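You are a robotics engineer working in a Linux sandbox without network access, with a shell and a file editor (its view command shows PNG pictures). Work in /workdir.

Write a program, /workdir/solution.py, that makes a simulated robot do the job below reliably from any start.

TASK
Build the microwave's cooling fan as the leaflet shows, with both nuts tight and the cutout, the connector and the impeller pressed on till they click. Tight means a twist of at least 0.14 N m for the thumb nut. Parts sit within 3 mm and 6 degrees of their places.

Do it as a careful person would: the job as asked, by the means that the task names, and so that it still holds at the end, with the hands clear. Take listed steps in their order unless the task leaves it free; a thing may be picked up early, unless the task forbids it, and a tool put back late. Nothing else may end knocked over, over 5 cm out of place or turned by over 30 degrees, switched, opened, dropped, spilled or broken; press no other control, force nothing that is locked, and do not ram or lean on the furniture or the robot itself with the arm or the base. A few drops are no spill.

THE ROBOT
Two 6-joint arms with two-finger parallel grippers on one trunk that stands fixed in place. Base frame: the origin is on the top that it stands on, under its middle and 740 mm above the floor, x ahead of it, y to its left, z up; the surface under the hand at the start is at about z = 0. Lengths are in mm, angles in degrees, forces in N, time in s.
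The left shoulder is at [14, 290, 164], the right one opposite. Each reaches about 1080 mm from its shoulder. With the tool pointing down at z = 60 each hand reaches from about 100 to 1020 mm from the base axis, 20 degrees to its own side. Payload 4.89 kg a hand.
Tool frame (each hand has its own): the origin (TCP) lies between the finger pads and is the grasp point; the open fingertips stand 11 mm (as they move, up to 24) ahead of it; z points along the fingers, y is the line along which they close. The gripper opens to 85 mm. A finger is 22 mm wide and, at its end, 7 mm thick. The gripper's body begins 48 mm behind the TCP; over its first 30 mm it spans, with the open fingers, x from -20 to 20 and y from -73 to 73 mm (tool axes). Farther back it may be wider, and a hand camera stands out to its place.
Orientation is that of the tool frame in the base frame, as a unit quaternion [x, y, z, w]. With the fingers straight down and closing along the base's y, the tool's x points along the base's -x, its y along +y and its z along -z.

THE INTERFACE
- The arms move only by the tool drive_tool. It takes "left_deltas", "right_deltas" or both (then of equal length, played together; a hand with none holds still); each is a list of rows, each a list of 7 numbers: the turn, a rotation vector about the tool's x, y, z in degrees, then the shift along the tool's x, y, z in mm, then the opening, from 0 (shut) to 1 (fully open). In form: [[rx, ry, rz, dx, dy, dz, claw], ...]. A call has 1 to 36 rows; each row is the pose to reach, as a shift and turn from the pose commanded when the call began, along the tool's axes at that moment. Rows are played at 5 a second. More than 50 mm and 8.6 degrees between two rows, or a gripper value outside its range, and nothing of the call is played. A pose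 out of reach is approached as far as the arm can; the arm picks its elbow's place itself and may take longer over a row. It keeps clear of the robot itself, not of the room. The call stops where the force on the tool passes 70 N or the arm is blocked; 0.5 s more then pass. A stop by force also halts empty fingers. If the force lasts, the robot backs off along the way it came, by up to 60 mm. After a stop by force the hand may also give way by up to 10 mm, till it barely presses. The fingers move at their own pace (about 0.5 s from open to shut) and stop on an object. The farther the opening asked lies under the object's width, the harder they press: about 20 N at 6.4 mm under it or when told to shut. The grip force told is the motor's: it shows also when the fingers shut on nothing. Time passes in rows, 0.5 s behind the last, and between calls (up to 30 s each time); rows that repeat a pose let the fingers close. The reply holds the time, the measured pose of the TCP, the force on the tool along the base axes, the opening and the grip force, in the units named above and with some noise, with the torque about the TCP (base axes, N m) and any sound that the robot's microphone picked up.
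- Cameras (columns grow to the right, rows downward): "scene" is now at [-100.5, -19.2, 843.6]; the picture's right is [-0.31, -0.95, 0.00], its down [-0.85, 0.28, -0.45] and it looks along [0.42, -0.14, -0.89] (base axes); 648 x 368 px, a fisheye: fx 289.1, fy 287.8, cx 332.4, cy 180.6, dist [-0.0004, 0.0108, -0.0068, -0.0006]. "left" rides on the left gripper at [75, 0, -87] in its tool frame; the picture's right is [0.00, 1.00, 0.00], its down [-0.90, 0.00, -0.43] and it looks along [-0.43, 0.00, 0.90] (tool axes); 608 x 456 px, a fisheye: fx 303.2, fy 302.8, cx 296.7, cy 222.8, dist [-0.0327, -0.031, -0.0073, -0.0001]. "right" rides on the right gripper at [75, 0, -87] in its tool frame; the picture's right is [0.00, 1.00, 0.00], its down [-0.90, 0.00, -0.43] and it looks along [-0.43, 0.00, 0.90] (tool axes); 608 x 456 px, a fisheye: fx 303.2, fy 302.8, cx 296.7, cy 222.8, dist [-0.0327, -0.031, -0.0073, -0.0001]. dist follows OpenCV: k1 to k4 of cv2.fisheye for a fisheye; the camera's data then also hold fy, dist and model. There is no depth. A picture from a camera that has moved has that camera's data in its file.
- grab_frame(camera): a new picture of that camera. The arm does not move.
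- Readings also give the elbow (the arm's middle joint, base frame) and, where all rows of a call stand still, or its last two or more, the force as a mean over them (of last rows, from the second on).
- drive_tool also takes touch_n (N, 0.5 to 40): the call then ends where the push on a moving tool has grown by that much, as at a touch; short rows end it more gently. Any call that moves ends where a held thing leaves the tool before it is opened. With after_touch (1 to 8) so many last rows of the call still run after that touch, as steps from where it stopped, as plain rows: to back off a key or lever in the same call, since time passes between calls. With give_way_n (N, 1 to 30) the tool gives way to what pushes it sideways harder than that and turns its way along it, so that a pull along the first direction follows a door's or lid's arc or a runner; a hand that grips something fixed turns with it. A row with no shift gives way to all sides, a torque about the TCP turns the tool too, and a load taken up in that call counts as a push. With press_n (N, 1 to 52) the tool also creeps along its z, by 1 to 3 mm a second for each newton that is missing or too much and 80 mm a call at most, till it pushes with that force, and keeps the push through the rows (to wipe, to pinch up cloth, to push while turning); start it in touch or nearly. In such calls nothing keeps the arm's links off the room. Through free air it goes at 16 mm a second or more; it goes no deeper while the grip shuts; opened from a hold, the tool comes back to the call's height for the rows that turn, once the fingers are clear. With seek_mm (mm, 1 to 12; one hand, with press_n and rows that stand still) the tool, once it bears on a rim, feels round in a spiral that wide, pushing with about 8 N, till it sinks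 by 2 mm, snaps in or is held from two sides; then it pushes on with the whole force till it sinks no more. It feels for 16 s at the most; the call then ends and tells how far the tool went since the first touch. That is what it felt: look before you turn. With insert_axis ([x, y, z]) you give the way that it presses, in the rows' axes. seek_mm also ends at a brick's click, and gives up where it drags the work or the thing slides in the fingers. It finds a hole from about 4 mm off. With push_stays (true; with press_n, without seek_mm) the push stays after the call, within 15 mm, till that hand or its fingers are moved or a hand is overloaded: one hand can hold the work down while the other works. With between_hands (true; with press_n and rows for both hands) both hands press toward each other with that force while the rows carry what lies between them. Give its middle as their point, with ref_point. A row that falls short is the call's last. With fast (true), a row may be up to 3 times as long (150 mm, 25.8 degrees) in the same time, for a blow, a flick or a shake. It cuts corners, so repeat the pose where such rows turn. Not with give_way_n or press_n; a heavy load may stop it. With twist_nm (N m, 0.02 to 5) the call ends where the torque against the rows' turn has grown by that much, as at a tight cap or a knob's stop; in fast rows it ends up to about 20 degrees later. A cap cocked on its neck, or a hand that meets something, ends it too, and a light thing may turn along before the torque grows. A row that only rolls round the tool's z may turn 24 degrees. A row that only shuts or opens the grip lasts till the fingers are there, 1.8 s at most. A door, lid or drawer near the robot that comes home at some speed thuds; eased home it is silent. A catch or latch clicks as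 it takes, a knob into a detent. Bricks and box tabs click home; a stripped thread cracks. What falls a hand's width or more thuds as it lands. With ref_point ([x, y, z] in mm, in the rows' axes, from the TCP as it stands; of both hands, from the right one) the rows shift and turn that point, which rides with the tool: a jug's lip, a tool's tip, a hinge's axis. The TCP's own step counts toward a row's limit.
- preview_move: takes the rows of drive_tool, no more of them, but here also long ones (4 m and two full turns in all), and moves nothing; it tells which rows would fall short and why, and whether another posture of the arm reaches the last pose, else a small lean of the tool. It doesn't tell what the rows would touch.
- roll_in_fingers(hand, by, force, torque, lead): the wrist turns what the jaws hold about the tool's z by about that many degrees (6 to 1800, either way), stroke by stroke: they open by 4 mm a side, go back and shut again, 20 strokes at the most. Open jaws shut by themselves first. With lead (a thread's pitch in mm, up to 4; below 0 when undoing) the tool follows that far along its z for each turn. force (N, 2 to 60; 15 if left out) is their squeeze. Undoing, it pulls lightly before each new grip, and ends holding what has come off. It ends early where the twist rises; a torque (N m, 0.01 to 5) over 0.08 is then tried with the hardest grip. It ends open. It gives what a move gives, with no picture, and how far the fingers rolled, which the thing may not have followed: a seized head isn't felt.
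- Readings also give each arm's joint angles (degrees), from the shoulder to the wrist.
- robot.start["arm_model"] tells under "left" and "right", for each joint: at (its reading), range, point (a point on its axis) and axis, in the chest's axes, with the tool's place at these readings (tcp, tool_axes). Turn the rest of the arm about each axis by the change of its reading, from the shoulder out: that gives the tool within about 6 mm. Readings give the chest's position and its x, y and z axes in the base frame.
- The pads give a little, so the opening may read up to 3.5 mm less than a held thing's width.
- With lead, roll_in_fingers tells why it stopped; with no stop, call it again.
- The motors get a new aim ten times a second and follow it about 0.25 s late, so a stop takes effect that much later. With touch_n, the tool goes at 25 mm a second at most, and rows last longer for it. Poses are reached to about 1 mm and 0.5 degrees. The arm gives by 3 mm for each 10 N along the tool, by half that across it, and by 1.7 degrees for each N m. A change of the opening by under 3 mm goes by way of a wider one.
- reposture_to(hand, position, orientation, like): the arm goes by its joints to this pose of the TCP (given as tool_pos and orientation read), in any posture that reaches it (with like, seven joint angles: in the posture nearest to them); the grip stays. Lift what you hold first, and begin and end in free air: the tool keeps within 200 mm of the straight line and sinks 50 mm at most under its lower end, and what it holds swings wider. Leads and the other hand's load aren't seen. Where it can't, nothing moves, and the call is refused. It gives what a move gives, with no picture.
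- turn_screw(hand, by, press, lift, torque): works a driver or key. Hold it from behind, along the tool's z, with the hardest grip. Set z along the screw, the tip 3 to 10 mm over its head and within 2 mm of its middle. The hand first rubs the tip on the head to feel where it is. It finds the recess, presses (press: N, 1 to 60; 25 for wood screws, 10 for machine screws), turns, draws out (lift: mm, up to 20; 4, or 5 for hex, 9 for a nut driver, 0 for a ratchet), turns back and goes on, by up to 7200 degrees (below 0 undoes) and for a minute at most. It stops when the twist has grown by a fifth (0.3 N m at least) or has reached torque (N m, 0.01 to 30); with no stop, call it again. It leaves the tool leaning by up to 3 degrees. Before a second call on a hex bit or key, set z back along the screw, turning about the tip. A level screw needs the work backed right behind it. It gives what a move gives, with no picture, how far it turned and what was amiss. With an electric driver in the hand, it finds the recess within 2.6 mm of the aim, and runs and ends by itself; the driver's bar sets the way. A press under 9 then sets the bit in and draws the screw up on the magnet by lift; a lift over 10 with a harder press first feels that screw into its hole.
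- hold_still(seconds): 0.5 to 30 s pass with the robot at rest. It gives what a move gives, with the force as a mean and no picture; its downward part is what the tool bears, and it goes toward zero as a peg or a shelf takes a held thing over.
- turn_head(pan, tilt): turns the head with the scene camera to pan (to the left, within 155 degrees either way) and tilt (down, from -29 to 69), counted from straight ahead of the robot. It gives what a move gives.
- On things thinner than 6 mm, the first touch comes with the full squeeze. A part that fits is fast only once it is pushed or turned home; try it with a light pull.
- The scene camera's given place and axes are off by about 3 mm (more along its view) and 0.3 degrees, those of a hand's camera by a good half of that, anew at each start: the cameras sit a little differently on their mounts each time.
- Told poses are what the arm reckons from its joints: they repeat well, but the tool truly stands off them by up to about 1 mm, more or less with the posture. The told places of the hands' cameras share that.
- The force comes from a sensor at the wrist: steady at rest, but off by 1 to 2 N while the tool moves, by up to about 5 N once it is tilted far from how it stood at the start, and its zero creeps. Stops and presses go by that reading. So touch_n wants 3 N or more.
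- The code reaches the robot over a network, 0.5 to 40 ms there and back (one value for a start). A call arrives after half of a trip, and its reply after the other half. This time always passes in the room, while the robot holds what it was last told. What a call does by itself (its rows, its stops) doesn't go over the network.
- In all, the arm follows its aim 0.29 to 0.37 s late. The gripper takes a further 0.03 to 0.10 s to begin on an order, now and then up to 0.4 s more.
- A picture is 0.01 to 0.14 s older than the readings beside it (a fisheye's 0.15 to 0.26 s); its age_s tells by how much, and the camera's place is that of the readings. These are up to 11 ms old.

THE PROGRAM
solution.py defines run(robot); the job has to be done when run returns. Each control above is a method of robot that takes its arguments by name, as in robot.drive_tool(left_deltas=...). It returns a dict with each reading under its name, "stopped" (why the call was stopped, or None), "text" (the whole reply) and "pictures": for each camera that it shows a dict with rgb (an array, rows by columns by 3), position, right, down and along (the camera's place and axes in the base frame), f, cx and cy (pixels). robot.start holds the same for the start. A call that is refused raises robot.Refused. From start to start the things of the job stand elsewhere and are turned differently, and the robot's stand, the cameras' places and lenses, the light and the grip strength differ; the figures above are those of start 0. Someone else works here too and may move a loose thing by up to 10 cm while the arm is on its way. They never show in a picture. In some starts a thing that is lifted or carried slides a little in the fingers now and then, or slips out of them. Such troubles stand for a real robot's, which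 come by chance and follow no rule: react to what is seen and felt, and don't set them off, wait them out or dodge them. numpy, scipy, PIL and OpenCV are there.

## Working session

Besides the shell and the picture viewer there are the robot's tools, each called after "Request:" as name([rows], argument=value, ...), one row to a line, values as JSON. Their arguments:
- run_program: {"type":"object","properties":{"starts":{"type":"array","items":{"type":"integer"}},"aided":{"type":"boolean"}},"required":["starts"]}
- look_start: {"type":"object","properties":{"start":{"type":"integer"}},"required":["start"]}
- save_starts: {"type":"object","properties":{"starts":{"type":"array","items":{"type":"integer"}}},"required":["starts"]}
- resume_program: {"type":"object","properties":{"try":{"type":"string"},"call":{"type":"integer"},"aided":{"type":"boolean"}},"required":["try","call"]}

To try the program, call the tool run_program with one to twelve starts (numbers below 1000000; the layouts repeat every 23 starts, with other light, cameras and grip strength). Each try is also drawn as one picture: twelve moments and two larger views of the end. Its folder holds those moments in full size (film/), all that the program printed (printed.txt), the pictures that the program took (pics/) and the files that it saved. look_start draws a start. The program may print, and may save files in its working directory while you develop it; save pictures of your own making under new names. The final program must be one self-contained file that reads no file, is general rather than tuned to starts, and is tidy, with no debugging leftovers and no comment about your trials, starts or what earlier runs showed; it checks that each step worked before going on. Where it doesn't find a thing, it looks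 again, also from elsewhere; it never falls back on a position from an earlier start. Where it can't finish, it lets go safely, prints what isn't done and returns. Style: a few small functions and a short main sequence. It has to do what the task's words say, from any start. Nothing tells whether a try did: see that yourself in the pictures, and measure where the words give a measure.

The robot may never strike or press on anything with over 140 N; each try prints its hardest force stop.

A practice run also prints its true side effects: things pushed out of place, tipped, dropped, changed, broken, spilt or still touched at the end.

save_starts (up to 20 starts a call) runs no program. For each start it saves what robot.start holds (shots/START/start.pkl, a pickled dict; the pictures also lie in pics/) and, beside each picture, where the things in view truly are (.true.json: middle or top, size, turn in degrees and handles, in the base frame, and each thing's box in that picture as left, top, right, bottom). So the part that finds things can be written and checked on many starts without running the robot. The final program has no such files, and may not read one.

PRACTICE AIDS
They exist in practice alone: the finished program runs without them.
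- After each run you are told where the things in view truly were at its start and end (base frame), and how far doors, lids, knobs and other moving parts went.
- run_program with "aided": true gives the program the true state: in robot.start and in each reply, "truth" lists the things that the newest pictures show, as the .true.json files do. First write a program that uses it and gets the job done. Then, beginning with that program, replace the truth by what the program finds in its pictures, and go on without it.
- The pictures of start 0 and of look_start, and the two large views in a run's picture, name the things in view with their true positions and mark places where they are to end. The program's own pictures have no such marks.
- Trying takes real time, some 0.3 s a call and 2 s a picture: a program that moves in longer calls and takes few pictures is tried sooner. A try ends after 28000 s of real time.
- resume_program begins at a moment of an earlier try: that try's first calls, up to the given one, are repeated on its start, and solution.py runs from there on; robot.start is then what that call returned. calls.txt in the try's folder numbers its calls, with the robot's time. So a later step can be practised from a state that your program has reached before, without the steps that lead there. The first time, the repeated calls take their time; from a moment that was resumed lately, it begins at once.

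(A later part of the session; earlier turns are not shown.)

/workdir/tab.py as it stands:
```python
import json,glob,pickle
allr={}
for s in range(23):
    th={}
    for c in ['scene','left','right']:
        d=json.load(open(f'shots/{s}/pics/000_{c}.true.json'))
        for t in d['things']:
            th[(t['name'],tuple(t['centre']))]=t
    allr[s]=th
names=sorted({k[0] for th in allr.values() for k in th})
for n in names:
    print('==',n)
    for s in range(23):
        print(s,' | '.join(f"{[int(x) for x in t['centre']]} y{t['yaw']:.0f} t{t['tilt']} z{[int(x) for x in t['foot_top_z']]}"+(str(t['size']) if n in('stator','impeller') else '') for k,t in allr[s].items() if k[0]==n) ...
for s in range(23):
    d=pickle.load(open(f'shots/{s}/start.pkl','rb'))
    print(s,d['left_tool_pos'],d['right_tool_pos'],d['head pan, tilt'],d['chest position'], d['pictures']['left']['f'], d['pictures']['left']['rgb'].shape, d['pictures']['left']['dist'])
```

```bash
cd /workdir; sed -i "s/if k\[0\]==n))/if k[0]==n and 'yaw' in t))/" tab.py; python3 tab.py | sed -n '/== motor lead/,$p' | grep -v '^[0-9]* $'; grep -o '{"name": "motor lead[^}]*}' shots/3/pics/*.true.json;  grep -o '{"name": "leaflet[^}]*}' shots/3/pics/*.true.json
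```

```text
== motor lead
== motor rest
3 [392, 102, 13] y-88 t0 z[0, 25]
4 [388, 115, 13] y-90 t0 z[0, 25]
9 [388, 115, 13] y-90 t0 z[0, 25]
11 [388, 115, 13] y-90 t0 z[0, 25]
== nylon spacer
0 [423, -122, 6] y108 t0 z[0, 12] | [454, -164, 6] y-110 t0 z[0, 12] | [287, 343, 6] y120 t0 z[0, 12] | [401, -3, 6] y42 t0 z[0, 12]
1 [260, 319, 6] y-24 t0 z[0, 12] | [391, 315, 6] y-77 t0 z[0, 12] | [471, 174, 6] y-50 t0 z[0, 12] | [154, -214, 6] y-89 t0 z[0, 12]
2 [465, 138, 6] y112 t0 z[0, 12] | [156, -42, 6] y55 t0 z[0, 12] | [235, 293, 6] y148 t0 z[0, 12] | [297, 309, 6] y-131 t0 z[0, 12]
3 [146, 5, 6] y-89 t0 z[0, 12] | [406, -20, 6] y9 t0 z[0, 12] | [207, 63, 6] y-19 t0 z[0, 12] | [406, 237, 6] y-143 t0 z[0, 12]
4 [175, -23, 6] y133 t0 z[0, 12] | [334, 252, 6] y-171 t0 z[0, 12]
5 [146, 221, 6] y-20 t0 z[0, 12] | [225, 207, 6] y20 t0 z[0, 12] | [84, -76, 6] y38 t0 z[0, 12] | [118, 163, 6] y132 t0 z[0, 12]
6 [238, 267, 6] y27 t0 z[0, 12] | [356, 454, 6] y91 t0 z[0, 12] | [307, 424, 6] y108 t0 z[0, 12] | [324, 522, 6] y17 t0 z[0, 12]
7 [144, -54, 6] y-138 t0 z[0, 12] | [182, 431, 6] y15 t0 z[0, 12] | [287, 242, 6] y-118 t0 z[0, 12] | [565, 140, 6] y-13 t0 z[0, 12]
8 [177, -59, 6] y-142 t0 z[0, 12] | [244, 213, 6] y-12 t0 z[0, 12] | [274, 199, 6] y174 t0 z[0, 12] | [504, 80, 6] y156 t0 z[0, 12]
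9 [359, 273, 6] y46 t0 z[0, 12] | [384, -8, 6] y63 t0 z[0, 12]
10 [402, 13, 6] y-61 t0 z[0, 12] | [148, 87, 6] y130 t0 z[0, 12] | [499, 169, 6] y148 t0 z[0, 12] | [440, 379, 6] y79 t0 z[0, 12]
11 [307, 14, 6] y-8 t0 z[0, 12] | [409, -86, 6] y127 t0 z[0, 12] | [259, 95, 6] y23 t0 z[0, 12]
12 [412, -244, 6] y70 t0 z[0, 12] | [191, -332, 6] y59 t0 z[0, 12] | [432, -159, 6] y162 t0 z[0, 12]
13 [170, -274, 6] y-25 t0 z[0, 12] | [471, -99, 6] y-126 t0 z[0, 12] | [87, -210, 6] y-79 t0 z[0, 12] | [88, 204, 6] y-58 t0 z[0, 12]
14 [455, 33, 6] y168 t0 z[0, 12] | [317, 213, 6] y142 t0 z[0, 12] | [283, 489, 6] y176 t0 z[0, 12]
15 [502, -51, 6] y-42 t0 z[0, 12] | [127, 21, 6] y-164 t0 z[0, 12] | [269, -39, 6] y172 t0 z[0, 12] | [74, 67, 6] y-115 t0 z[0, 12]
16 [178, -70, 6] y176 t0 z[0, 12] | [432, -174, 6] y-133 t0 z[0, 12] | [151, -140, 6] y32 t0 z[0, 12] | [244, 258, 6] y33 t0 z[0, 12]
17 [452, 269, 6] y34 t0 z[0, 12] | [266, 6, 6] y108 t0 z[0, 12] | [191, -14, 6] y104 t0 z[0, 12]
18 [517, 274, 6] y-41 t0 z[0, 12] | [120, -102, 6] y-151 t0 z[0, 12] | [480, 231, 6] y141 t0 z[0, 12] | [302, 69, 6] y15 t0 z[0, 12]
19 [265, -260, 6] y73 t0 z[0, 12] | [499, -4, 6] y-7 t0 z[0, 12] | [191, 183, 6] y-178 t0 z[0, 12] | [218, 348, 6] y93 t0 z[0, 12]
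20 [480, -86, 6] y-115 t0 z[0, 12] | [383, -170, 6] y-18 t1 z[0, 12] | [138, 90, 6] y95 t0 z[0, 12]
21 [408, 41, 6] y-125 t0 z[0, 12] | [121, 171, 6] y13 t0 z[0, 12] | [139, 95, 6] y-82 t0 z[0, 12] | [223, 114, 6] y150 t0 z[0, 12]
22 [170, 335, 6] y73 t0 z[0, 12] | [330, 269, 6] y129 t0 z[0, 12] | [295, 46, 6] y-93 t0 z[0, 12] | [446, -28, 6] y160 t0 z[0, 12]
== peg stand
11 [325, -395, 11] y-90 t0 z[0, 22]
== rotor
0 [374, 297, 38] y46 t0 z[0, 76]
1 [152, 27, 38] y-127 t0 z[0, 76]
2 [356, 330, 38] y106 t0 z[0, 76]
3 [419, 119, 48] y169 t0 z[10, 86]
4 [172, 172, 38] y-67 t0 z[0, 76]
5 [246, 313, 38] y144 t0 z[0, 76]
6 [166, 269, 38] y163 t0 z[0, 76]
7 [404, 293, 38] y-73 t0 z[0, 76]
8 [333, 260, 48] y-120 t0 z[10, 86]
9 [235, 114, 38] y124 t0 z[0, 76]
10 [233, 354, 15] y58 t90 z[-3, 32]
11 [241, 242, 38] y-94 t0 z[0, 76]
12 [288, 84, 38] y-143 t0 z[0, 76]
13 [289, -81, 38] y126 t0 z[0, 76]
14 [234, 443, 38] y110 t0 z[0, 76]
15 [275, 118, 38] y157 t0 z[0, 76]
16 [153, 247, 38] y29 t0 z[0, 76]
17 [180, 34, 38] y-9 t0 z[0, 76]
18 [335, 278, 38] y-41 t0 z[0, 76]
19 [168, 345, 38] y81 t0 z[0, 76]
20 [209, 163, 38] y110 t0 z[0, 76]
21 [261, 343, 38] y117 t0 z[0, 76]
22 [235, 375, 38] y-115 t0 z[0, 76]
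== stator
0 [335, 60, 26] y-101 t18 z[-4, 55][76.0, 79.0, 37.0]
1 [186, 142, 17] y83 t10 z[-8, 42][76.0, 79.0, 37.0]
2 [295, 414, 17] y-34 t10 z[-8, 42][76.0, 79.0, 37.0]
3 [306, 209, 19] y137 t2 z[0, 39][76.0, 79.0, 37.0]
4 [269, 111, 17] y-20 t10 z[-8, 42][76.0, 79.0, 37.0]
5 [177, -76, 24] y151 t9 z[-2, 51][76.0, 79.0, 37.0]
6 [466, 298, 24] y-174 t15 z[-5, 53][76.0, 79.0, 37.0]
7 [233, 398, 17] y115 t10 z[-8, 42][76.0, 79.0, 37.0]
8 [169, 151, 17] y-4 t10 z[-8, 42][76.0, 79.0, 37.0]
9 [130, 195, 17] y173 t10 z[-8, 42][76.0, 79.0, 37.0]
10 [347, 118, 28] y136 t14 z[-3, 58][76.0, 79.0, 37.0]
11 [176, -31, 25] y109 t8 z[-1, 50][76.0, 79.0, 37.0]
12 [333, 222, 17] y-40 t10 z[-8, 42][76.0, 79.0, 37.0]
13 [247, 131, 17] y-65 t10 z[-8, 42][76.0, 79.0, 37.0]
14 [506, 421, 17] y179 t9 z[-8, 43][76.0, 79.0, 37.0]
15 [194, -98, 18] y23 t1 z[-1, 38][76.0, 79.0, 37.0]
16 [325, 1, 29] y2 t0 z[10, 47][76.0, 79.0, 37.0]
17 [352, 148, 27] y-67 t13 z[0, 53][76.0, 79.0, 37.0]
18 [182, 78, 17] y-147 t10 z[-8, 42][76.0, 79.0, 37.0]
19 [287, 269, 17] y-48 t10 z[-8, 42][76.0, 79.0, 37.0]
20 [416, -142, 22] y99 t13 z[-8, 52][76.0, 79.0, 37.0]
21 [348, 286, 30] y27 t3 z[10, 51][76.0, 79.0, 37.0]
22 [220, 60, 17] y-166 t10 z[-8, 42][76.0, 79.0, 37.0]
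== thermal cutout
0 [408, -317, 9] y-118 t0 z[0, 18]
1 [271, -284, 9] y46 t0 z[0, 18]
2 [410, -174, 9] y120 t0 z[0, 18]
3 [139, -302, 9] y-1 t0 z[0, 18]
4 [243, -254, 9] y30 t0 z[0, 18]
5 [130, -313, 9] y159 t0 z[0, 18]
6 [322, -68, 9] y95 t0 z[0, 18]
7 [340, -253, 9] y-108 t0 z[0, 18]
8 [410, -405, 9] y-27 t0 z[0, 18]
10 [437, -63, 9] y-18 t0 z[0, 18]
12 [192, -427, 9] y-69 t0 z[0, 18]
13 [175, -323, 9] y18 t0 z[0, 18]
14 [411, -189, 9] y-113 t0 z[0, 18]
15 [411, -285, 9] y-78 t0 z[0, 18]
16 [171, -397, 9] y5 t0 z[0, 18]
17 [421, -54, 9] y-5 t0 z[0, 18]
18 [316, -264, 9] y-54 t0 z[0, 18]
19 [192, -441, 9] y149 t0 z[0, 18]
20 [176, -434, 9] y-64 t0 z[0, 18]
21 [240, -236, 9] y-60 t0 z[0, 18]
22 [343, -267, 9] y66 t0 z[0, 18]
== thumb nut
0 [193, -261, 8] y102 t0 z[0, 15] | [303, -208, 8] y-16 t0 z[0, 15]
1 [156, -262, 8] y12 t0 z[0, 15] | [441, -84, 8] y-36 t0 z[0, 15]
2 [254, -103, 8] y-89 t0 z[0, 15] | [114, 145, 8] y-114 t0 z[0, 15]
3 [273, -269, 8] y63 t0 z[0, 15]
4 [59, -171, 8] y-122 t0 z[0, 15] | [197, -286, 8] y148 t0 z[0, 15]
5 [100, -190, 8] y-59 t0 z[0, 15] | [267, -408, 8] y167 t0 z[0, 15]
6 [130, 93, 8] y52 t0 z[0, 15] | [217, -69, 8] y-131 t0 z[0, 15]
7 [263, -278, 8] y13 t0 z[0, 15] | [133, -159, 8] y161 t0 z[0, 15]
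10 [155, -225, 8] y-114 t0 z[0, 15] | [250, -186, 8] y72 t0 z[0, 15]
12 [155, -226, 8] y18 t0 z[0, 15] | [409, -286, 8] y-47 t0 z[0, 15]
13 [145, -222, 8] y40 t0 z[0, 15] | [292, -356, 8] y-107 t0 z[0, 15]
14 [404, 172, 8] y-157 t0 z[0, 15] | [251, -159, 8] y-133 t0 z[0, 15]
15 [187, -39, 8] y72 t0 z[0, 15] | [234, -386, 8] y-32 t0 z[0, 15]
16 [119, -87, 8] y130 t0 z[0, 15] | [133, -295, 8] y160 t0 z[0, 15]
17 [156, -160, 8] y147 t0 z[0, 15] | [240, -290, 8] y72 t0 z[0, 15]
18 [427, -322, 8] y128 t0 z[0, 15] | [143, -276, 8] y134 t0 z[0, 15]
19 [271, -308, 8] y-12 t0 z[0, 15]
20 [214, 43, 8] y137 t0 z[0, 15] | [157, -276, 8] y-135 t0 z[0, 15]
21 [209, 165, 8] y-53 t0 z[0, 15] | [89, -113, 8] y108 t0 z[0, 15]
22 [398, -317, 8] y-84 t0 z[0, 15] | [418, -201, 8] y-142 t0 z[0, 15]
0 [551.4, 101.8, 307.5] [481.3, -288.5, 374.1] [-17.9, 63.5] [-0.2, -0.0, 164.1] 303.2 (456, 608, 3) [-0.0327 -0.031  -0.0073 -0.0001]
1 [542.5, 145.6, 343.6] [537.5, -399.3, 347.1] [-28.5, 68.8] [0.1, -0.1, 164.1] 303.2 (456, 608, 3) [-0.0327 -0.031  -0.0073 -0.0001]
2 [465.4, 587.9, 274.6] [383.8, 58.1, 354.9] [-16.3, 68.8] [-0.0, -0.1, 164.1] 303.2 (456, 608, 3) [-0.0327 -0.031  -0.0073 -0.0001]
3 [539.1, 153.5, 348.3] [636.9, -461.0, 339.4] [-30.3, 65.8] [-0.1, 0.3, 164.1] 303.2 (456, 608, 3) [-0.0327 -0.031  -0.0073 -0.0001]
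4 [554.1, 87.4, 296.5] [676.7, -382.6, 289.9] [-3.6, 58.8] [-0.1, 0.1, 164.0] 303.2 (456, 608, 3) [-0.0327 -0.031  -0.0073 -0.0001]
5 [539.1, 154.2, 336.5] [501.4, -329.7, 339.5] [-17.1, 59.5] [-0.0, 0.2, 163.9] 303.2 (456, 608, 3) [-0.0327 -0.031  -0.0073 -0.0001]
6 [289.7, 765.2, 305.9] [386.4, 42.7, 304.8] [7.4, 65.0] [-0.1, -0.0, 163.9] 303.2 (456, 608, 3) [-0.0327 -0.031  -0.0073 -0.0001]
7 [547.1, 261.8, 340.0] [535.0, -168.7, 334.1] [-32.4, 65.4] [-0.0, 0.0, 164.0] 303.2 (456, 608, 3) [-0.0327 -0.031  -0.0073 -0.0001]
8 [617.9, 382.1, 315.5] [550.6, -110.9, 308.4] [-27.7, 68.8] [0.1, 0.2, 163.9] 303.2 (456, 608, 3) [-0.0327 -0.031  -0.0073 -0.0001]
9 [608.0, 181.4, 283.6] [608.9, -288.9, 277.6] [-39.2, 68.8] [0.1, -0.2, 163.9] 303.2 (456, 608, 3) [-0.0327 -0.031  -0.0073 -0.0001]
10 [523.9, 200.9, 355.8] [531.1, -180.1, 299.8] [-24.8, 67.3] [-0.1, -0.0, 163.9] 303.2 (456, 608, 3) [-0.0327 -0.031  -0.0073 -0.0001]
11 [599.4, 260.4, 310.1] [595.2, -281.2, 296.0] [-40.3, 68.8] [0.1, 0.2, 164.1] 303.2 (456, 608, 3) [-0.0327 -0.031  -0.0073 -0.0001]
12 [560.8, -18.0, 324.4] [312.3, -755.6, 314.0] [-12.4, 47.3] [0.1, 0.1, 164.0] 303.2 (456, 608, 3) [-0.0327 -0.031  -0.0073 -0.0001]
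13 [388.5, -13.0, 355.0] [313.4, -785.2, 325.1] [-26.2, 51.4] [0.0, 0.1, 163.9] 303.2 (456, 608, 3) [-0.0327 -0.031  -0.0073 -0.0001]
14 [405.9, 486.2, 341.0] [474.5, 22.5, 286.4] [-15.6, 68.8] [0.1, 0.2, 164.0] 303.2 (456, 608, 3) [-0.0327 -0.031  -0.0073 -0.0001]
15 [387.6, -25.4, 366.8] [435.3, -567.4, 273.7] [-36.3, 68.8] [-0.1, -0.1, 164.2] 303.2 (456, 608, 3) [-0.0327 -0.031  -0.0073 -0.0001]
16 [559.5, 39.4, 339.3] [467.7, -394.5, 296.7] [-46.5, 63.9] [-0.1, -0.1, 164.0] 303.2 (456, 608, 3) [-0.0327 -0.031  -0.0073 -0.0001]
17 [513.7, 224.6, 359.4] [562.7, -215.6, 370.3] [-2.6, 68.8] [-0.0, -0.0, 164.1] 303.2 (456, 608, 3) [-0.0327 -0.031  -0.0073 -0.0001]
18 [642.9, 277.5, 282.6] [520.2, -303.3, 356.9] [-29.4, 68.8] [-0.2, -0.0, 163.9] 303.2 (456, 608, 3) [-0.0327 -0.031  -0.0073 -0.0001]
19 [556.4, 71.8, 369.8] [559.2, -507.9, 321.1] [-36.5, 66.4] [-0.1, -0.0, 164.1] 303.2 (456, 608, 3) [-0.0327 -0.031  -0.0073 -0.0001]
20 [586.6, 126.6, 291.3] [480.8, -413.6, 346.0] [-30.8, 68.8] [-0.0, -0.2, 164.0] 303.2 (456, 608, 3) [-0.0327 -0.031  -0.0073 -0.0001]
21 [489.2, 274.7, 323.5] [539.2, -157.5, 303.3] [-12.1, 68.8] [-0.2, 0.1, 164.0] 303.2 (456, 608, 3) [-0.0327 -0.031  -0.0073 -0.0001]
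22 [462.7, 105.1, 368.8] [533.5, -361.4, 298.7] [-24.4, 47.6] [0.0, 0.1, 164.1] 303.2 (456, 608, 3) [-0.0327 -0.031  -0.0073 -0.0001]
shots/3/pics/000_left.true.json:{"name": "leaflet", "centre": [609.0, -116.0, 133.0], "size": [420.0, 193.0, 265.0], "yaw": -90.0, "tilt": 0, "foot_top_z": [0.0, 265.0], "box": [-2, 123, 262, 351]}
shots/3/pics/000_right.true.json:{"name": "leaflet", "centre": [609.0, -116.0, 133.0], "size": [420.0, 193.0, 265.0], "yaw": -90.0, "tilt": 0, "foot_top_z": [0.0, 265.0], "box": [374, 59, 603, 255]}
shots/3/pics/000_scene.true.json:{"name": "leaflet", "centre": [609.0, -116.0, 133.0], "size": [420.0, 193.0, 265.0], "yaw": -90.0, "tilt": 0, "foot_top_z": [0.0, 265.0], "box": [168, 26, 318, 156]}
```

```bash
cd /workdir; cat > base0.py <<'E'
import numpy as np, cv2, pickle, os, time
from scipy.spatial.transform import Rotation as Rot
DOWN=np.diag([-1.,1.,-1.])
def Rz(a): return Rot.from_euler('z',a,degrees=True).as_matrix()
def Ry(a): return Rot.from_euler('y',a,degrees=True).as_matrix()
def Rx(a): return Rot.from_euler('x',a,degrees=True).as_matrix()
class Arm:
    def __init__(s,robot,name):
        s.r=robot; s.n=name; s.take(robot.start); s.p=s.mp.copy(); s.R=s.mR.copy(); s.claw=min(1,robot.start[name+'_opening']/85)
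    def take(s,rep):
        s.rep=rep; s.mp=np.array(rep[s.n+'_tool_pos'],float); s.mR=Rot.from_quat(rep[s.n+'_orientation']).as_matrix()
    def go(s,p=None,R=None,claw=None,step=45,astep=8,hold=0,**kw):
        p=s.p if p is None else np.array(p,float); R=s.R if R is None else R
        claw=s.claw if claw is None else claw
        rv=Rot.from_matrix(s.R.T@R).as_rotvec(degrees=True); d=s.R.T@(p-s.p)
        n=max(1,int(np.ceil(max(np.linalg.norm(d)/step,np.linalg.norm(rv)/astep))))
        if n+hold>36:
            Rm=s.R@Rot.from_rotvec(rv/2,degrees=True).as_matrix()
            rep=s.go((s.p+p)/2,Rm,claw,step,astep,**kw)
            if rep['stopped']: return rep
            return s.go(p,R,claw,step,astep,hold,**kw)
        rows=[[*(rv*k/n),*(d*k/n),claw] for k in range(1,n+1)]
        rows+= [rows[-1]]*hold
        rep=s.r.drive_tool(**{s.n+'_deltas':[[float(x) for x in r] for r in rows]},**kw)
        s.take(rep); s.claw=claw
        if rep['stopped']:
            print('stopped',rep['stopped']); s.p=s.mp.copy(); s.R=s.mR.copy()
        else: s.p=p.copy(); s.R=R.copy()
        return rep
    def cam_at(s,c,R,**kw):
        return s.go(np.array(c)-R@np.array([75,0,-87.]),R,**kw)
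    def shot(s):
        return s.r.grab_frame(camera=s.n)
E
cat base0.py > solution.py; cat >> solution.py <<'E'
def run(robot):
    print(os.getcwd(), os.listdir('.'), os.path.exists('/workdir/base0.py'), os.cpu_count())
    print([m for m in dir(robot) if not m.startswith('_')])
    print(robot.start.get('truth'))
    L=Arm(robot,'left'); Rr=Arm(robot,'right')
    rep=Rr.go([450,-600,350]); print(rep['text'], rep.keys(), rep['pictures'].keys())
    R=Ry(-35)@DOWN
    print(R[:,2])
    n=np.array([-.87,0,.5]); up=np.array([.5,0,.87]); c0=np.array([590,-116,133.])
    L.cam_at(c0+n*300+[0,100,60],R)
    rep=L.cam_at(c0+n*300,R); rep=L.shot(); print(rep['text'])
    for v in (80,0,-70):
        for y in (140,50,-50,-140):
            L.cam_at(c0+n*185+up*v+[0,y,0],R); rep=L.shot()
            print(L.mp,L.p)
    L.go([300,-116,300],DOWN); L.shot()
    L.go([300,-116,150],DOWN); L.shot()
    L.go([300,-116,90],DOWN); L.shot()
    L.go([350,100,150],DOWN); L.shot()
    L.go([300,200,120],DOWN); L.shot()
E
```

```text
(no output)
```

Request:
run_program(starts=[3], aided=true)

```text
start 3: the program ran to its end; ended at 30 s after 38 calls; force stops 0; side effects: none; picture: runs/003_start3/film.png
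truly, at the start (base frame, mm): stator middle [306.0, 209.0, 19.0], turned 137.0 degrees; rotor middle [419.0, 119.0, 48.0], turned 169.0 degrees; bearing bridge middle [113.0, 284.0, 4.0], turned 85.0 degrees; bearing bridge middle [182.0, 244.0, 4.0], turned 127.0 degrees; bronze bush middle [534.0, 268.0, 6.0], turned -70.0 degrees; nylon spacer middle [146.0, 5.0, 6.0], turned -89.0 degrees; nylon spacer middle [406.0, -20.0, 6.0], turned 9.0 degrees; nylon spacer middle [207.0, 63.0, 6.0], turned -19.0 degrees; nylon spacer middle [406.0, 237.0, 6.0], turned -143.0 degrees; fan shroud middle [190.0, -587.0, 52.0], turned 83.0 degrees; thumb nut middle [273.0, -269.0, 8.0], turned 63.0 degrees; thermal cutout middle [139.0, -302.0, 9.0], turned -1.0 degrees; motor connector middle [415.0, -162.0, 9.0], turned -102.0 degrees; impeller middle [441.0, -449.0, 20.0], turned 10.0 degrees; motor rest middle [392.0, 102.0, 13.0], turned -88.0 degrees; leaflet middle [609.0, -116.0, 133.0], turned -90.0 degrees
truly, at the end (base frame, mm): stator middle [306.0, 209.0, 19.0], turned 137.0 degrees; rotor middle [419.0, 119.0, 48.0], turned 169.0 degrees; bearing bridge middle [113.0, 284.0, 4.0], turned 85.0 degrees; bronze bush middle [77.0, 47.0, 6.0], turned -138.0 degrees; bearing bridge middle [182.0, 244.0, 4.0], turned 127.0 degrees; bronze bush middle [534.0, 268.0, 6.0], turned -70.0 degrees; nylon spacer middle [146.0, 5.0, 6.0], turned -89.0 degrees; nylon spacer middle [406.0, -20.0, 6.0], turned 9.0 degrees; nylon spacer middle [207.0, 63.0, 6.0], turned -19.0 degrees; nylon spacer middle [406.0, 237.0, 6.0], turned -143.0 degrees; fan shroud middle [190.0, -587.0, 52.0], turned 83.0 degrees; thumb nut middle [77.0, -312.0, 8.0], turned 37.0 degrees;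 thumb nut middle [273.0, -269.0, 8.0], turned 63.0 degrees; thermal cutout middle [139.0, -302.0, 9.0], turned -1.0 degrees; motor connector middle [415.0, -162.0, 9.0], turned -102.0 degrees; impeller middle [441.0, -449.0, 20.0], turned 10.0 degrees
18.0]}, {'name': 'impeller', 'centre': [441.0, -449.0, 20.0], 'size': [106.0, 110.0, 40.0], 'yaw': 10.0, 'tilt': 0, 'foot_top_z': [0.0, 40.0]}, {'name': 'motor rest', 'centre': [392.0, 102.0, 13.0], 'size': [190.0, 105.0, 25.0], 'yaw': -88.0, 'tilt': 0, 'foot_top_z': [0.0, 25.0]}, {'name': 'leaflet', 'centre': [609.0, -116.0, 133.0], 'size': [420.0, 193.0, 265.0], 'yaw': -90.0, 'tilt': 0, 'foot_top_z': [0.0, 265.0]}]
time: 1.9
left_tool_pos: [539.0, 153.4, 348.3]
left_orientation: [0.001, 1.0, 0.0, 0.0]
left_wrist_force: [-0.1, 0.0, 0.1]
left_ft_torque: [0.0, -0.02, 0.01]
left_opening: 85.2
left_grasp_force: 0.1
left_joint angles: [14.9, 5.3, 0.0, 84.2, 89.5, 90.0, 14.9]
left_elbow: [96.1, 403.0, 586.9]
right_tool_pos: [449.4, -599.7, 350.3]
right_orientation: [0.001, 1.0, 0.002, 0.002]
right_wrist_force: [0.1, -0.3, 0.3]
right_ft_torque: [0.06, 0.02, 0.01]
right_opening: 85.2
right_grasp_force: 0.1
right_joint angles: [-43.1, -11.5, 0.0, 99.8, 88.3, 89.7, -43.0]
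right_elbow: [3.0, -357.0, 580.0]
right joints allow a turn about the tool's z of: [210.0, -130.0]
chest position: [-0.1, 0.3, 164.1]
chest axes: [[1.0, -0.0001, 0.0], [0.0001, 1.0, 0.0], [0.0, 0.0, 1.0]]
head pan, tilt: [-30.3, 65.8] dict_keys(['stopped', 'text', 'time', 'left_tool_pos', 'left_orientation', 'left_wrist_force', 'left_ft_torque', 'left_opening', 'left_grasp_force', 'left_joint angles', 'left_elbow', 'right_tool_pos', 'right_orientation', 'right_wrist_force', 'right_ft_torque', 'right_opening', 'right_grasp_force', 'right_joint angles', 'right_elbow', "right joints allow a turn about the tool's z of", 'chest position', 'chest axes', 'head pan, tilt', 'truth', 'pictures']) dict_keys([])
[ 0.57357644  0.         -0.81915204]
taken
[580.8  24.4 267.3] [580.38755328  24.         266.85200487]
[580.8 -66.5 267.7] [580.38755328 -66.         266.85200487]
[ 580.5 -166.5  267.5] [ 580.38755328 -166.          266.85200487]
[ 580.  -255.8  267.2] [ 580.38755328 -256.          266.85200487]
[540.4  24.  198.1] [540.38755328  24.         197.25200487]
[540.3 -66.5 197.3] [540.38755328 -66.         197.25200487]
[ 540.1 -166.4  197.4] [ 540.38755328 -166.          197.25200487]
[ 540.2 -255.6  197.2] [ 540.38755328 -256.          197.25200487]
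[505.3  24.1 137.1] [505.38755328  24.         136.35200487]
[505.4 -66.4 136.5] [505.38755328 -66.         136.35200487]
[ 505.5 -166.3  136.5] [ 505.38755328 -166.          136.35200487]
[ 506.  -256.   136.5] [ 505.38755328 -256.          136.35200487]
```

```bash
cd /workdir; ls -R runs/003_start3 | head -80; head -c 1500 runs/003_start3/printed.txt; cat runs/003_start3/calls.txt | cut -c1-200 | head -20
```

```text
runs/003_start3:
calls.txt
film
film.png
pics
printed.txt
solution.py

runs/003_start3/film:
00_0s.png
01_7s.png
02_7s.png
03_13s.png
04_13s.png
05_18s.png
06_18s.png
07_24s.png
08_24s.png
09_30s.png
10_30s.png
11_30s.png

runs/003_start3/pics:
000_left.json
000_left.png
000_right.json
000_right.png
000_scene.json
000_scene.png
004_left.json
004_left.png
007_left.json
007_left.png
009_left.json
009_left.png
011_left.json
011_left.png
013_left.json
013_left.png
016_left.json
016_left.png
018_left.json
018_left.png
020_left.json
020_left.png
022_left.json
022_left.png
025_left.json
025_left.png
027_left.json
027_left.png
029_left.json
029_left.png
031_left.json
031_left.png
034_left.json
034_left.png
036_left.json
036_left.png
038_left.json
038_left.png
040_left.json
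040_left.png
043_left.json
043_left.png
/workdir/runs/003_start3 ['.link', 'solution.py', 'printed.txt', 'pics'] True 2
['Refused', 'start']
[{'name': 'stator', 'centre': [306.0, 209.0, 19.0], 'size': [76.0, 79.0, 37.0], 'yaw': 137.0, 'tilt': 2, 'foot_top_z': [0.0, 39.0]}, {'name': 'rotor', 'centre': [419.0, 119.0, 48.0], 'size': [30.0, 30.0, 76.0], 'yaw': 169.0, 'tilt': 0, 'foot_top_z': [10.0, 86.0]}, {'name': 'bearing bridge', 'centre': [113.0, 284.0, 4.0], 'size': [76.0, 25.0, 8.0], 'yaw': 85.0, 'tilt': 0, 'foot_top_z': [0.0, 8.0]}, {'name': 'bearing bridge', 'centre': [182.0, 244.0, 4.0], 'size': [76.0, 25.0, 8.0], 'yaw': 127.0, 'tilt': 0, 'foot_top_z': [0.0, 8.0]}, {'name': 'bronze bush', 'centre': [534.0, 268.0, 6.0], 'size': [14.0, 14.0, 12.0], 'yaw': -70.0, 'tilt': 0, 'foot_top_z': [0.0, 12.0]}, {'name': 'nylon spacer', 'centre': [146.0, 5.0, 6.0], 'size': [12.0, 12.0, 12.0], 'yaw': -89.0, 'tilt': 0, 'foot_top_z': [0.0, 12.0]}, {'name': 'nylon spacer', 'centre': [406.0, -20.0, 6.0], 'size': [12.0, 12.0, 12.0], 'yaw': 9.0, 'tilt': 0, 'foot_top_z': [0.0, 12.0]}, {'name': 'nylon spacer', 'centre': [207.0, 63.0, 6.0], 'size': [12.0, 12.0, 12.0], 'yaw': -19.0, 'tilt': 0, 'foot_top_z': [0.0, 12.0]}, {'name': 'nylon spacer', 'centre': [406.0, 237.0, 6.0], 'size': [12.0, 12.0, 12.0], 'yaw': -143.0, 'tilt': 0, 'foot_top_z': [0.0, 12.0]}, {'name': 'fan shroud', 'centre': [190.0, -587.0, 52.0], 'size': [129.0, 134.0, 104.0], 'yaw': 83.0, 'tilt': 0, 'foot_top_z': [0.0, 104.0]}, {'name': 'thumb nut', 'centre': [273.0, -1 1.9 s drive_tool
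2 3.6 s drive_tool
3 4.9 s drive_tool
4 5.0 s grab_frame
5 6.7 s drive_tool
6 6.7 s grab_frame
7 7.8 s drive_tool
8 7.9 s grab_frame
9 9.2 s drive_tool
10 9.2 s grab_frame
11 10.3 s drive_tool
12 10.4 s grab_frame
13 12.5 s drive_tool
14 12.6 s grab_frame
15 13.7 s drive_tool
16 13.7 s grab_frame
17 15.0 s drive_tool
18 15.1 s grab_frame
19 16.2 s drive_tool
20 16.2 s grab_frame
```

View /workdir/runs/003_start3/film.png

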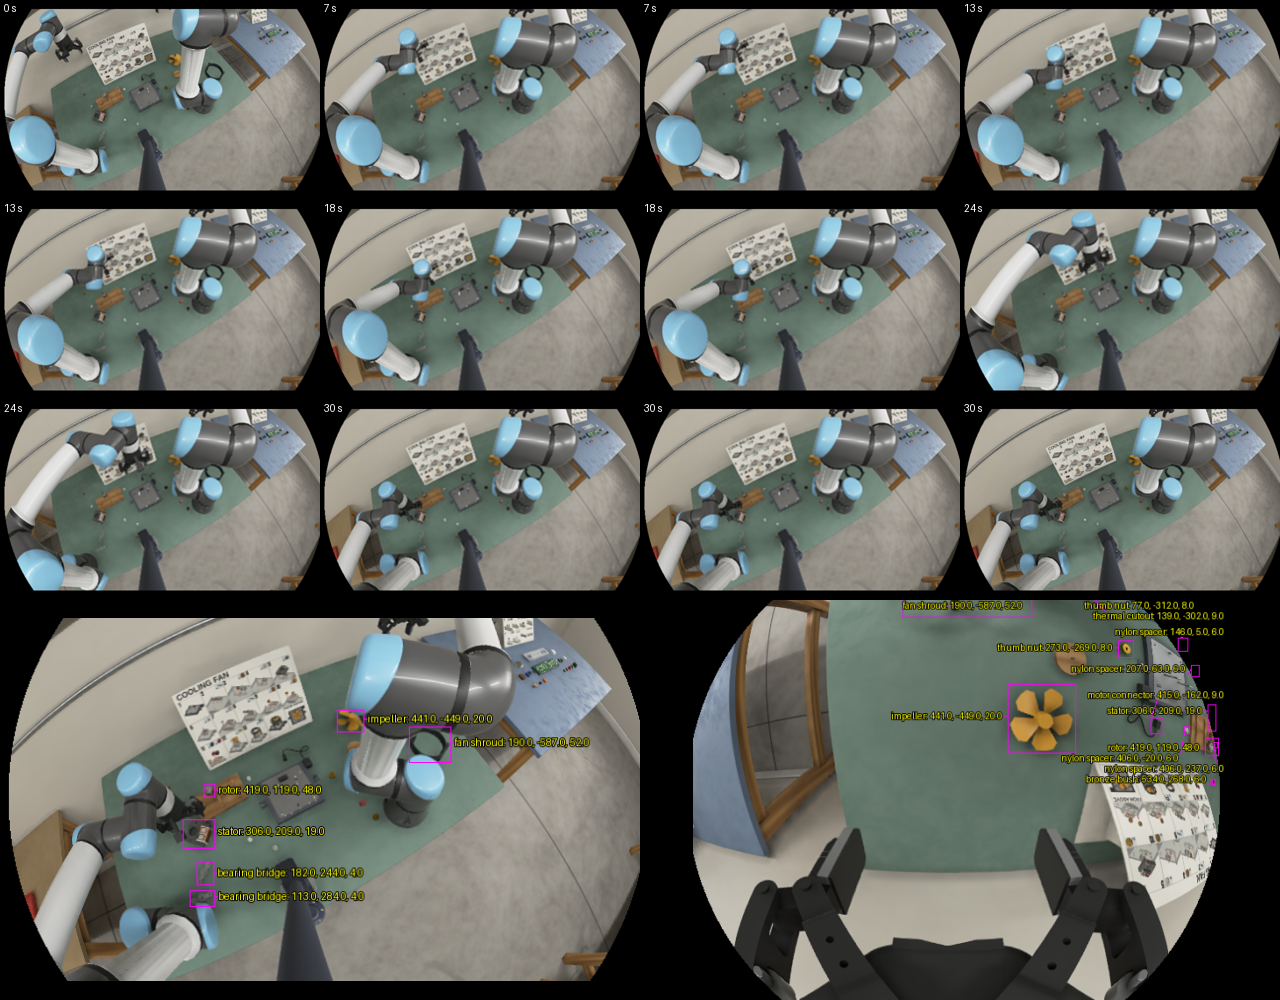

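```bash
cd /workdir; cat > cv.py <<'E'
import numpy as np, cv2, json
def load(path):
    d=json.load(open(path.replace('.png','.json')))
    d={k:(np.array(v) if isinstance(v,list) else v) for k,v in d.items()}
    d['rgb']=cv2.imread(path)[:,:,::-1].copy()
    return d
def proj(c,P):
    P=np.asarray(P,float)-c['position']
    x,y,z=P@c['right'],P@c['down'],P@c['along']
    r=np.hypot(x,y)+1e-9; th=np.arctan2(r,z); k=c['dist']; t2=th*th
    td=th*(1+t2*(k[0]+t2*(k[1]+t2*(k[2]+t2*k[3]))))
    return np.stack([c['cx']+c['f']*td*x/r,c['cy']+c['fy']*td*y/r],-1)
def ray(c,uv):
    uv=np.asarray(uv,float)
    x=(uv[...,0]-c['cx'])/c['f']; y=(uv[...,1]-c['cy'])/c['fy']; td=np.hypot(x,y)+1e-9; th=td.copy(); k=c['dist']
    for _ in range(12):
        t2=th*th; th=td/(1+t2*(k[0]+t2*(k[1]+t2*(k[2]+t2*k[3]))))
    s=np.sin(th)/td
    return (x*s)[...,None]*c['right']+(y*s)[...,None]*c['down']+np.cos(th)[...,None]*c['along']
def onz(c,uv,z):
    d=ray(c,uv); return c['position']+d*((z-c['position'][2])/d[...,2])[...,None]
def warp(c,o,u,v,w,h,res):
    a=(np.arange(int(w/res))*res-w/2); b=(np.arange(int(h/res))*res-h/2)
    P=np.array(o)+a[None,:,None]*np.array(u)+b[:,None,None]*np.array(v)
    uv=proj(c,P).astype(np.float32)
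    return cv2.remap(c['rgb'],uv[...,0],uv[...,1],cv2.INTER_CUBIC)
def save(p,im): cv2.imwrite(p,np.ascontiguousarray(im[:,:,::-1]) if im.ndim==3 else im)
def grid(ims,n):
    h=max(i.shape[0] for i in ims); w=max(i.shape[1] for i in ims)
    W=np.zeros((h*((len(ims)+n-1)//n),w*n,3),np.uint8)
    for k,i in enumerate(ims): W[h*(k//n):h*(k//n)+i.shape[0],w*(k%n):w*(k%n)+i.shape[1]]=i
    return W
E
python3 -c "
from cv import *
c=load('runs/003_start3/pics/004_left.png')
save('v/a.png',cv2.resize(c['rgb'][::-1,::-1],None,fx=2.5,fy=2.5,interpolation=cv2.INTER_CUBIC))
"
```

```text
(no output)
```

View /workdir/v/a.png

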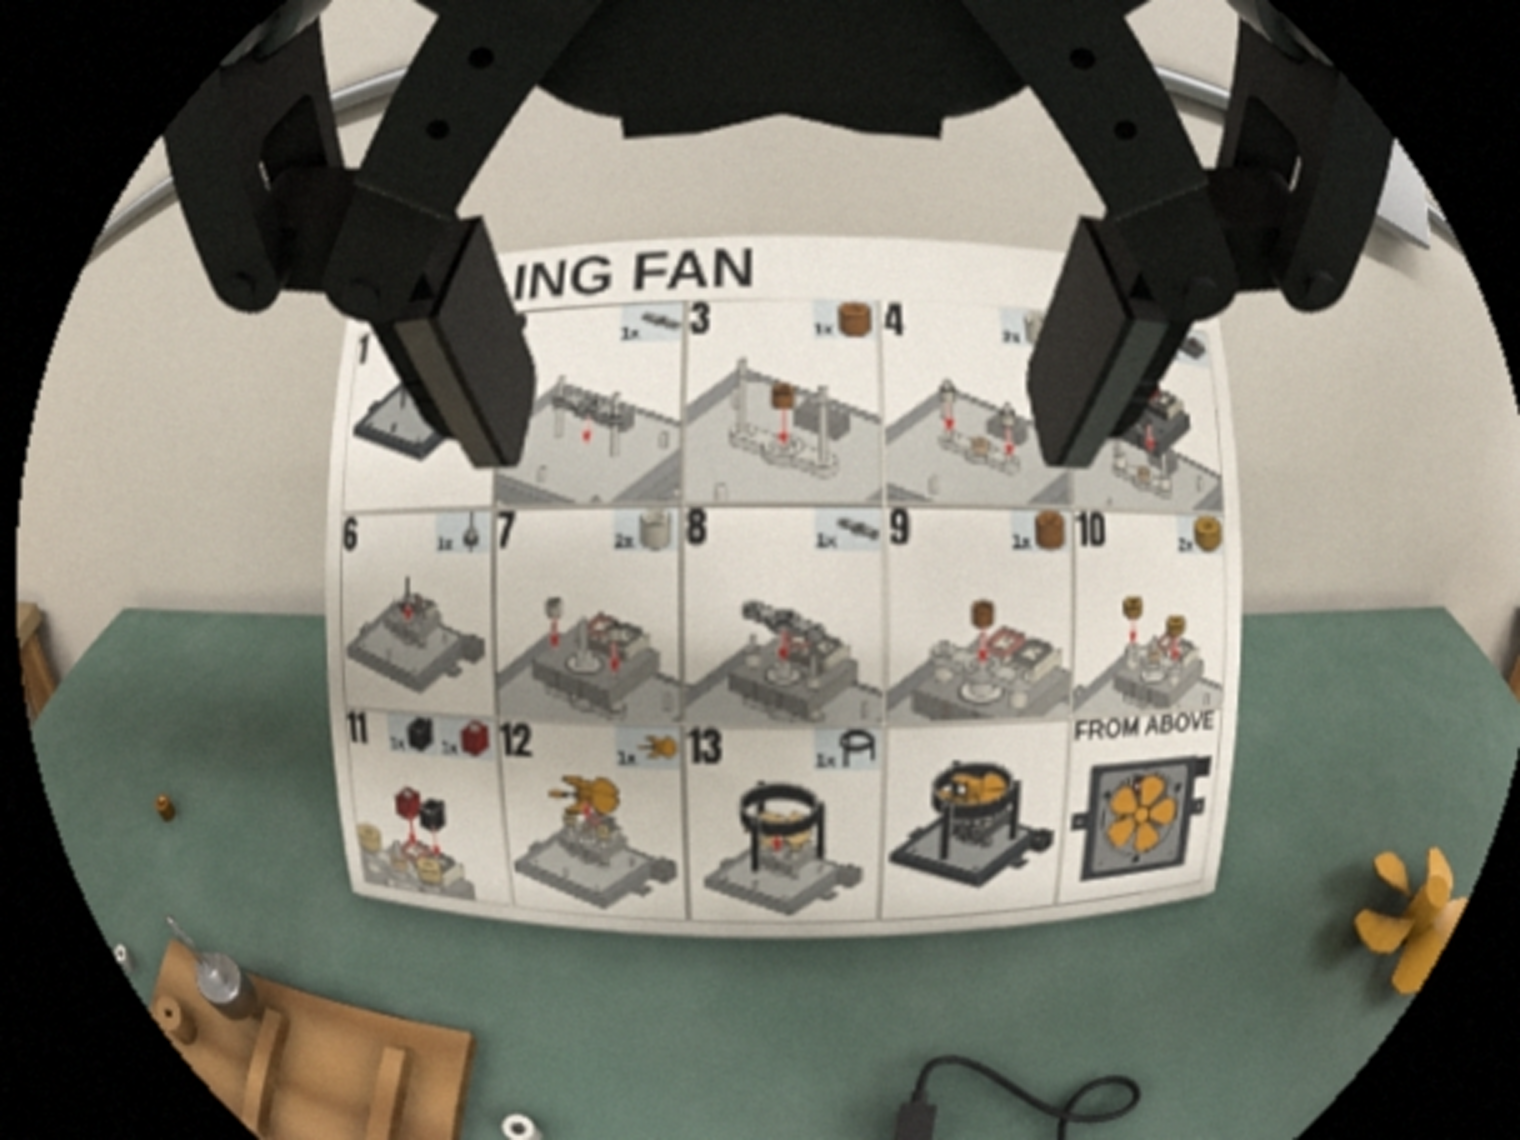

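```bash
cd /workdir; python3 -c "
from cv import *
import glob
fs=sorted(glob.glob('runs/003_start3/pics/*_left.png'))[2:]
def crop(f):
    c=load(f); return cv2.resize(c['rgb'][::-1,::-1][120:400,150:470],None,fx=3,fy=3,interpolation=cv2.INTER_CUBIC)
for r in range(3): save(f'v/a{r}.png',grid([crop(f) for f in fs[4*r:4*r+4]],2))
save('v/b.png',grid([cv2.resize(load(f)['rgb'][::-1,::-1],None,fx=1.6,fy=1.6,interpolation=cv2.INTER_CUBIC) for f in fs[13:17]],2))
"
```

```text
(no output)
```

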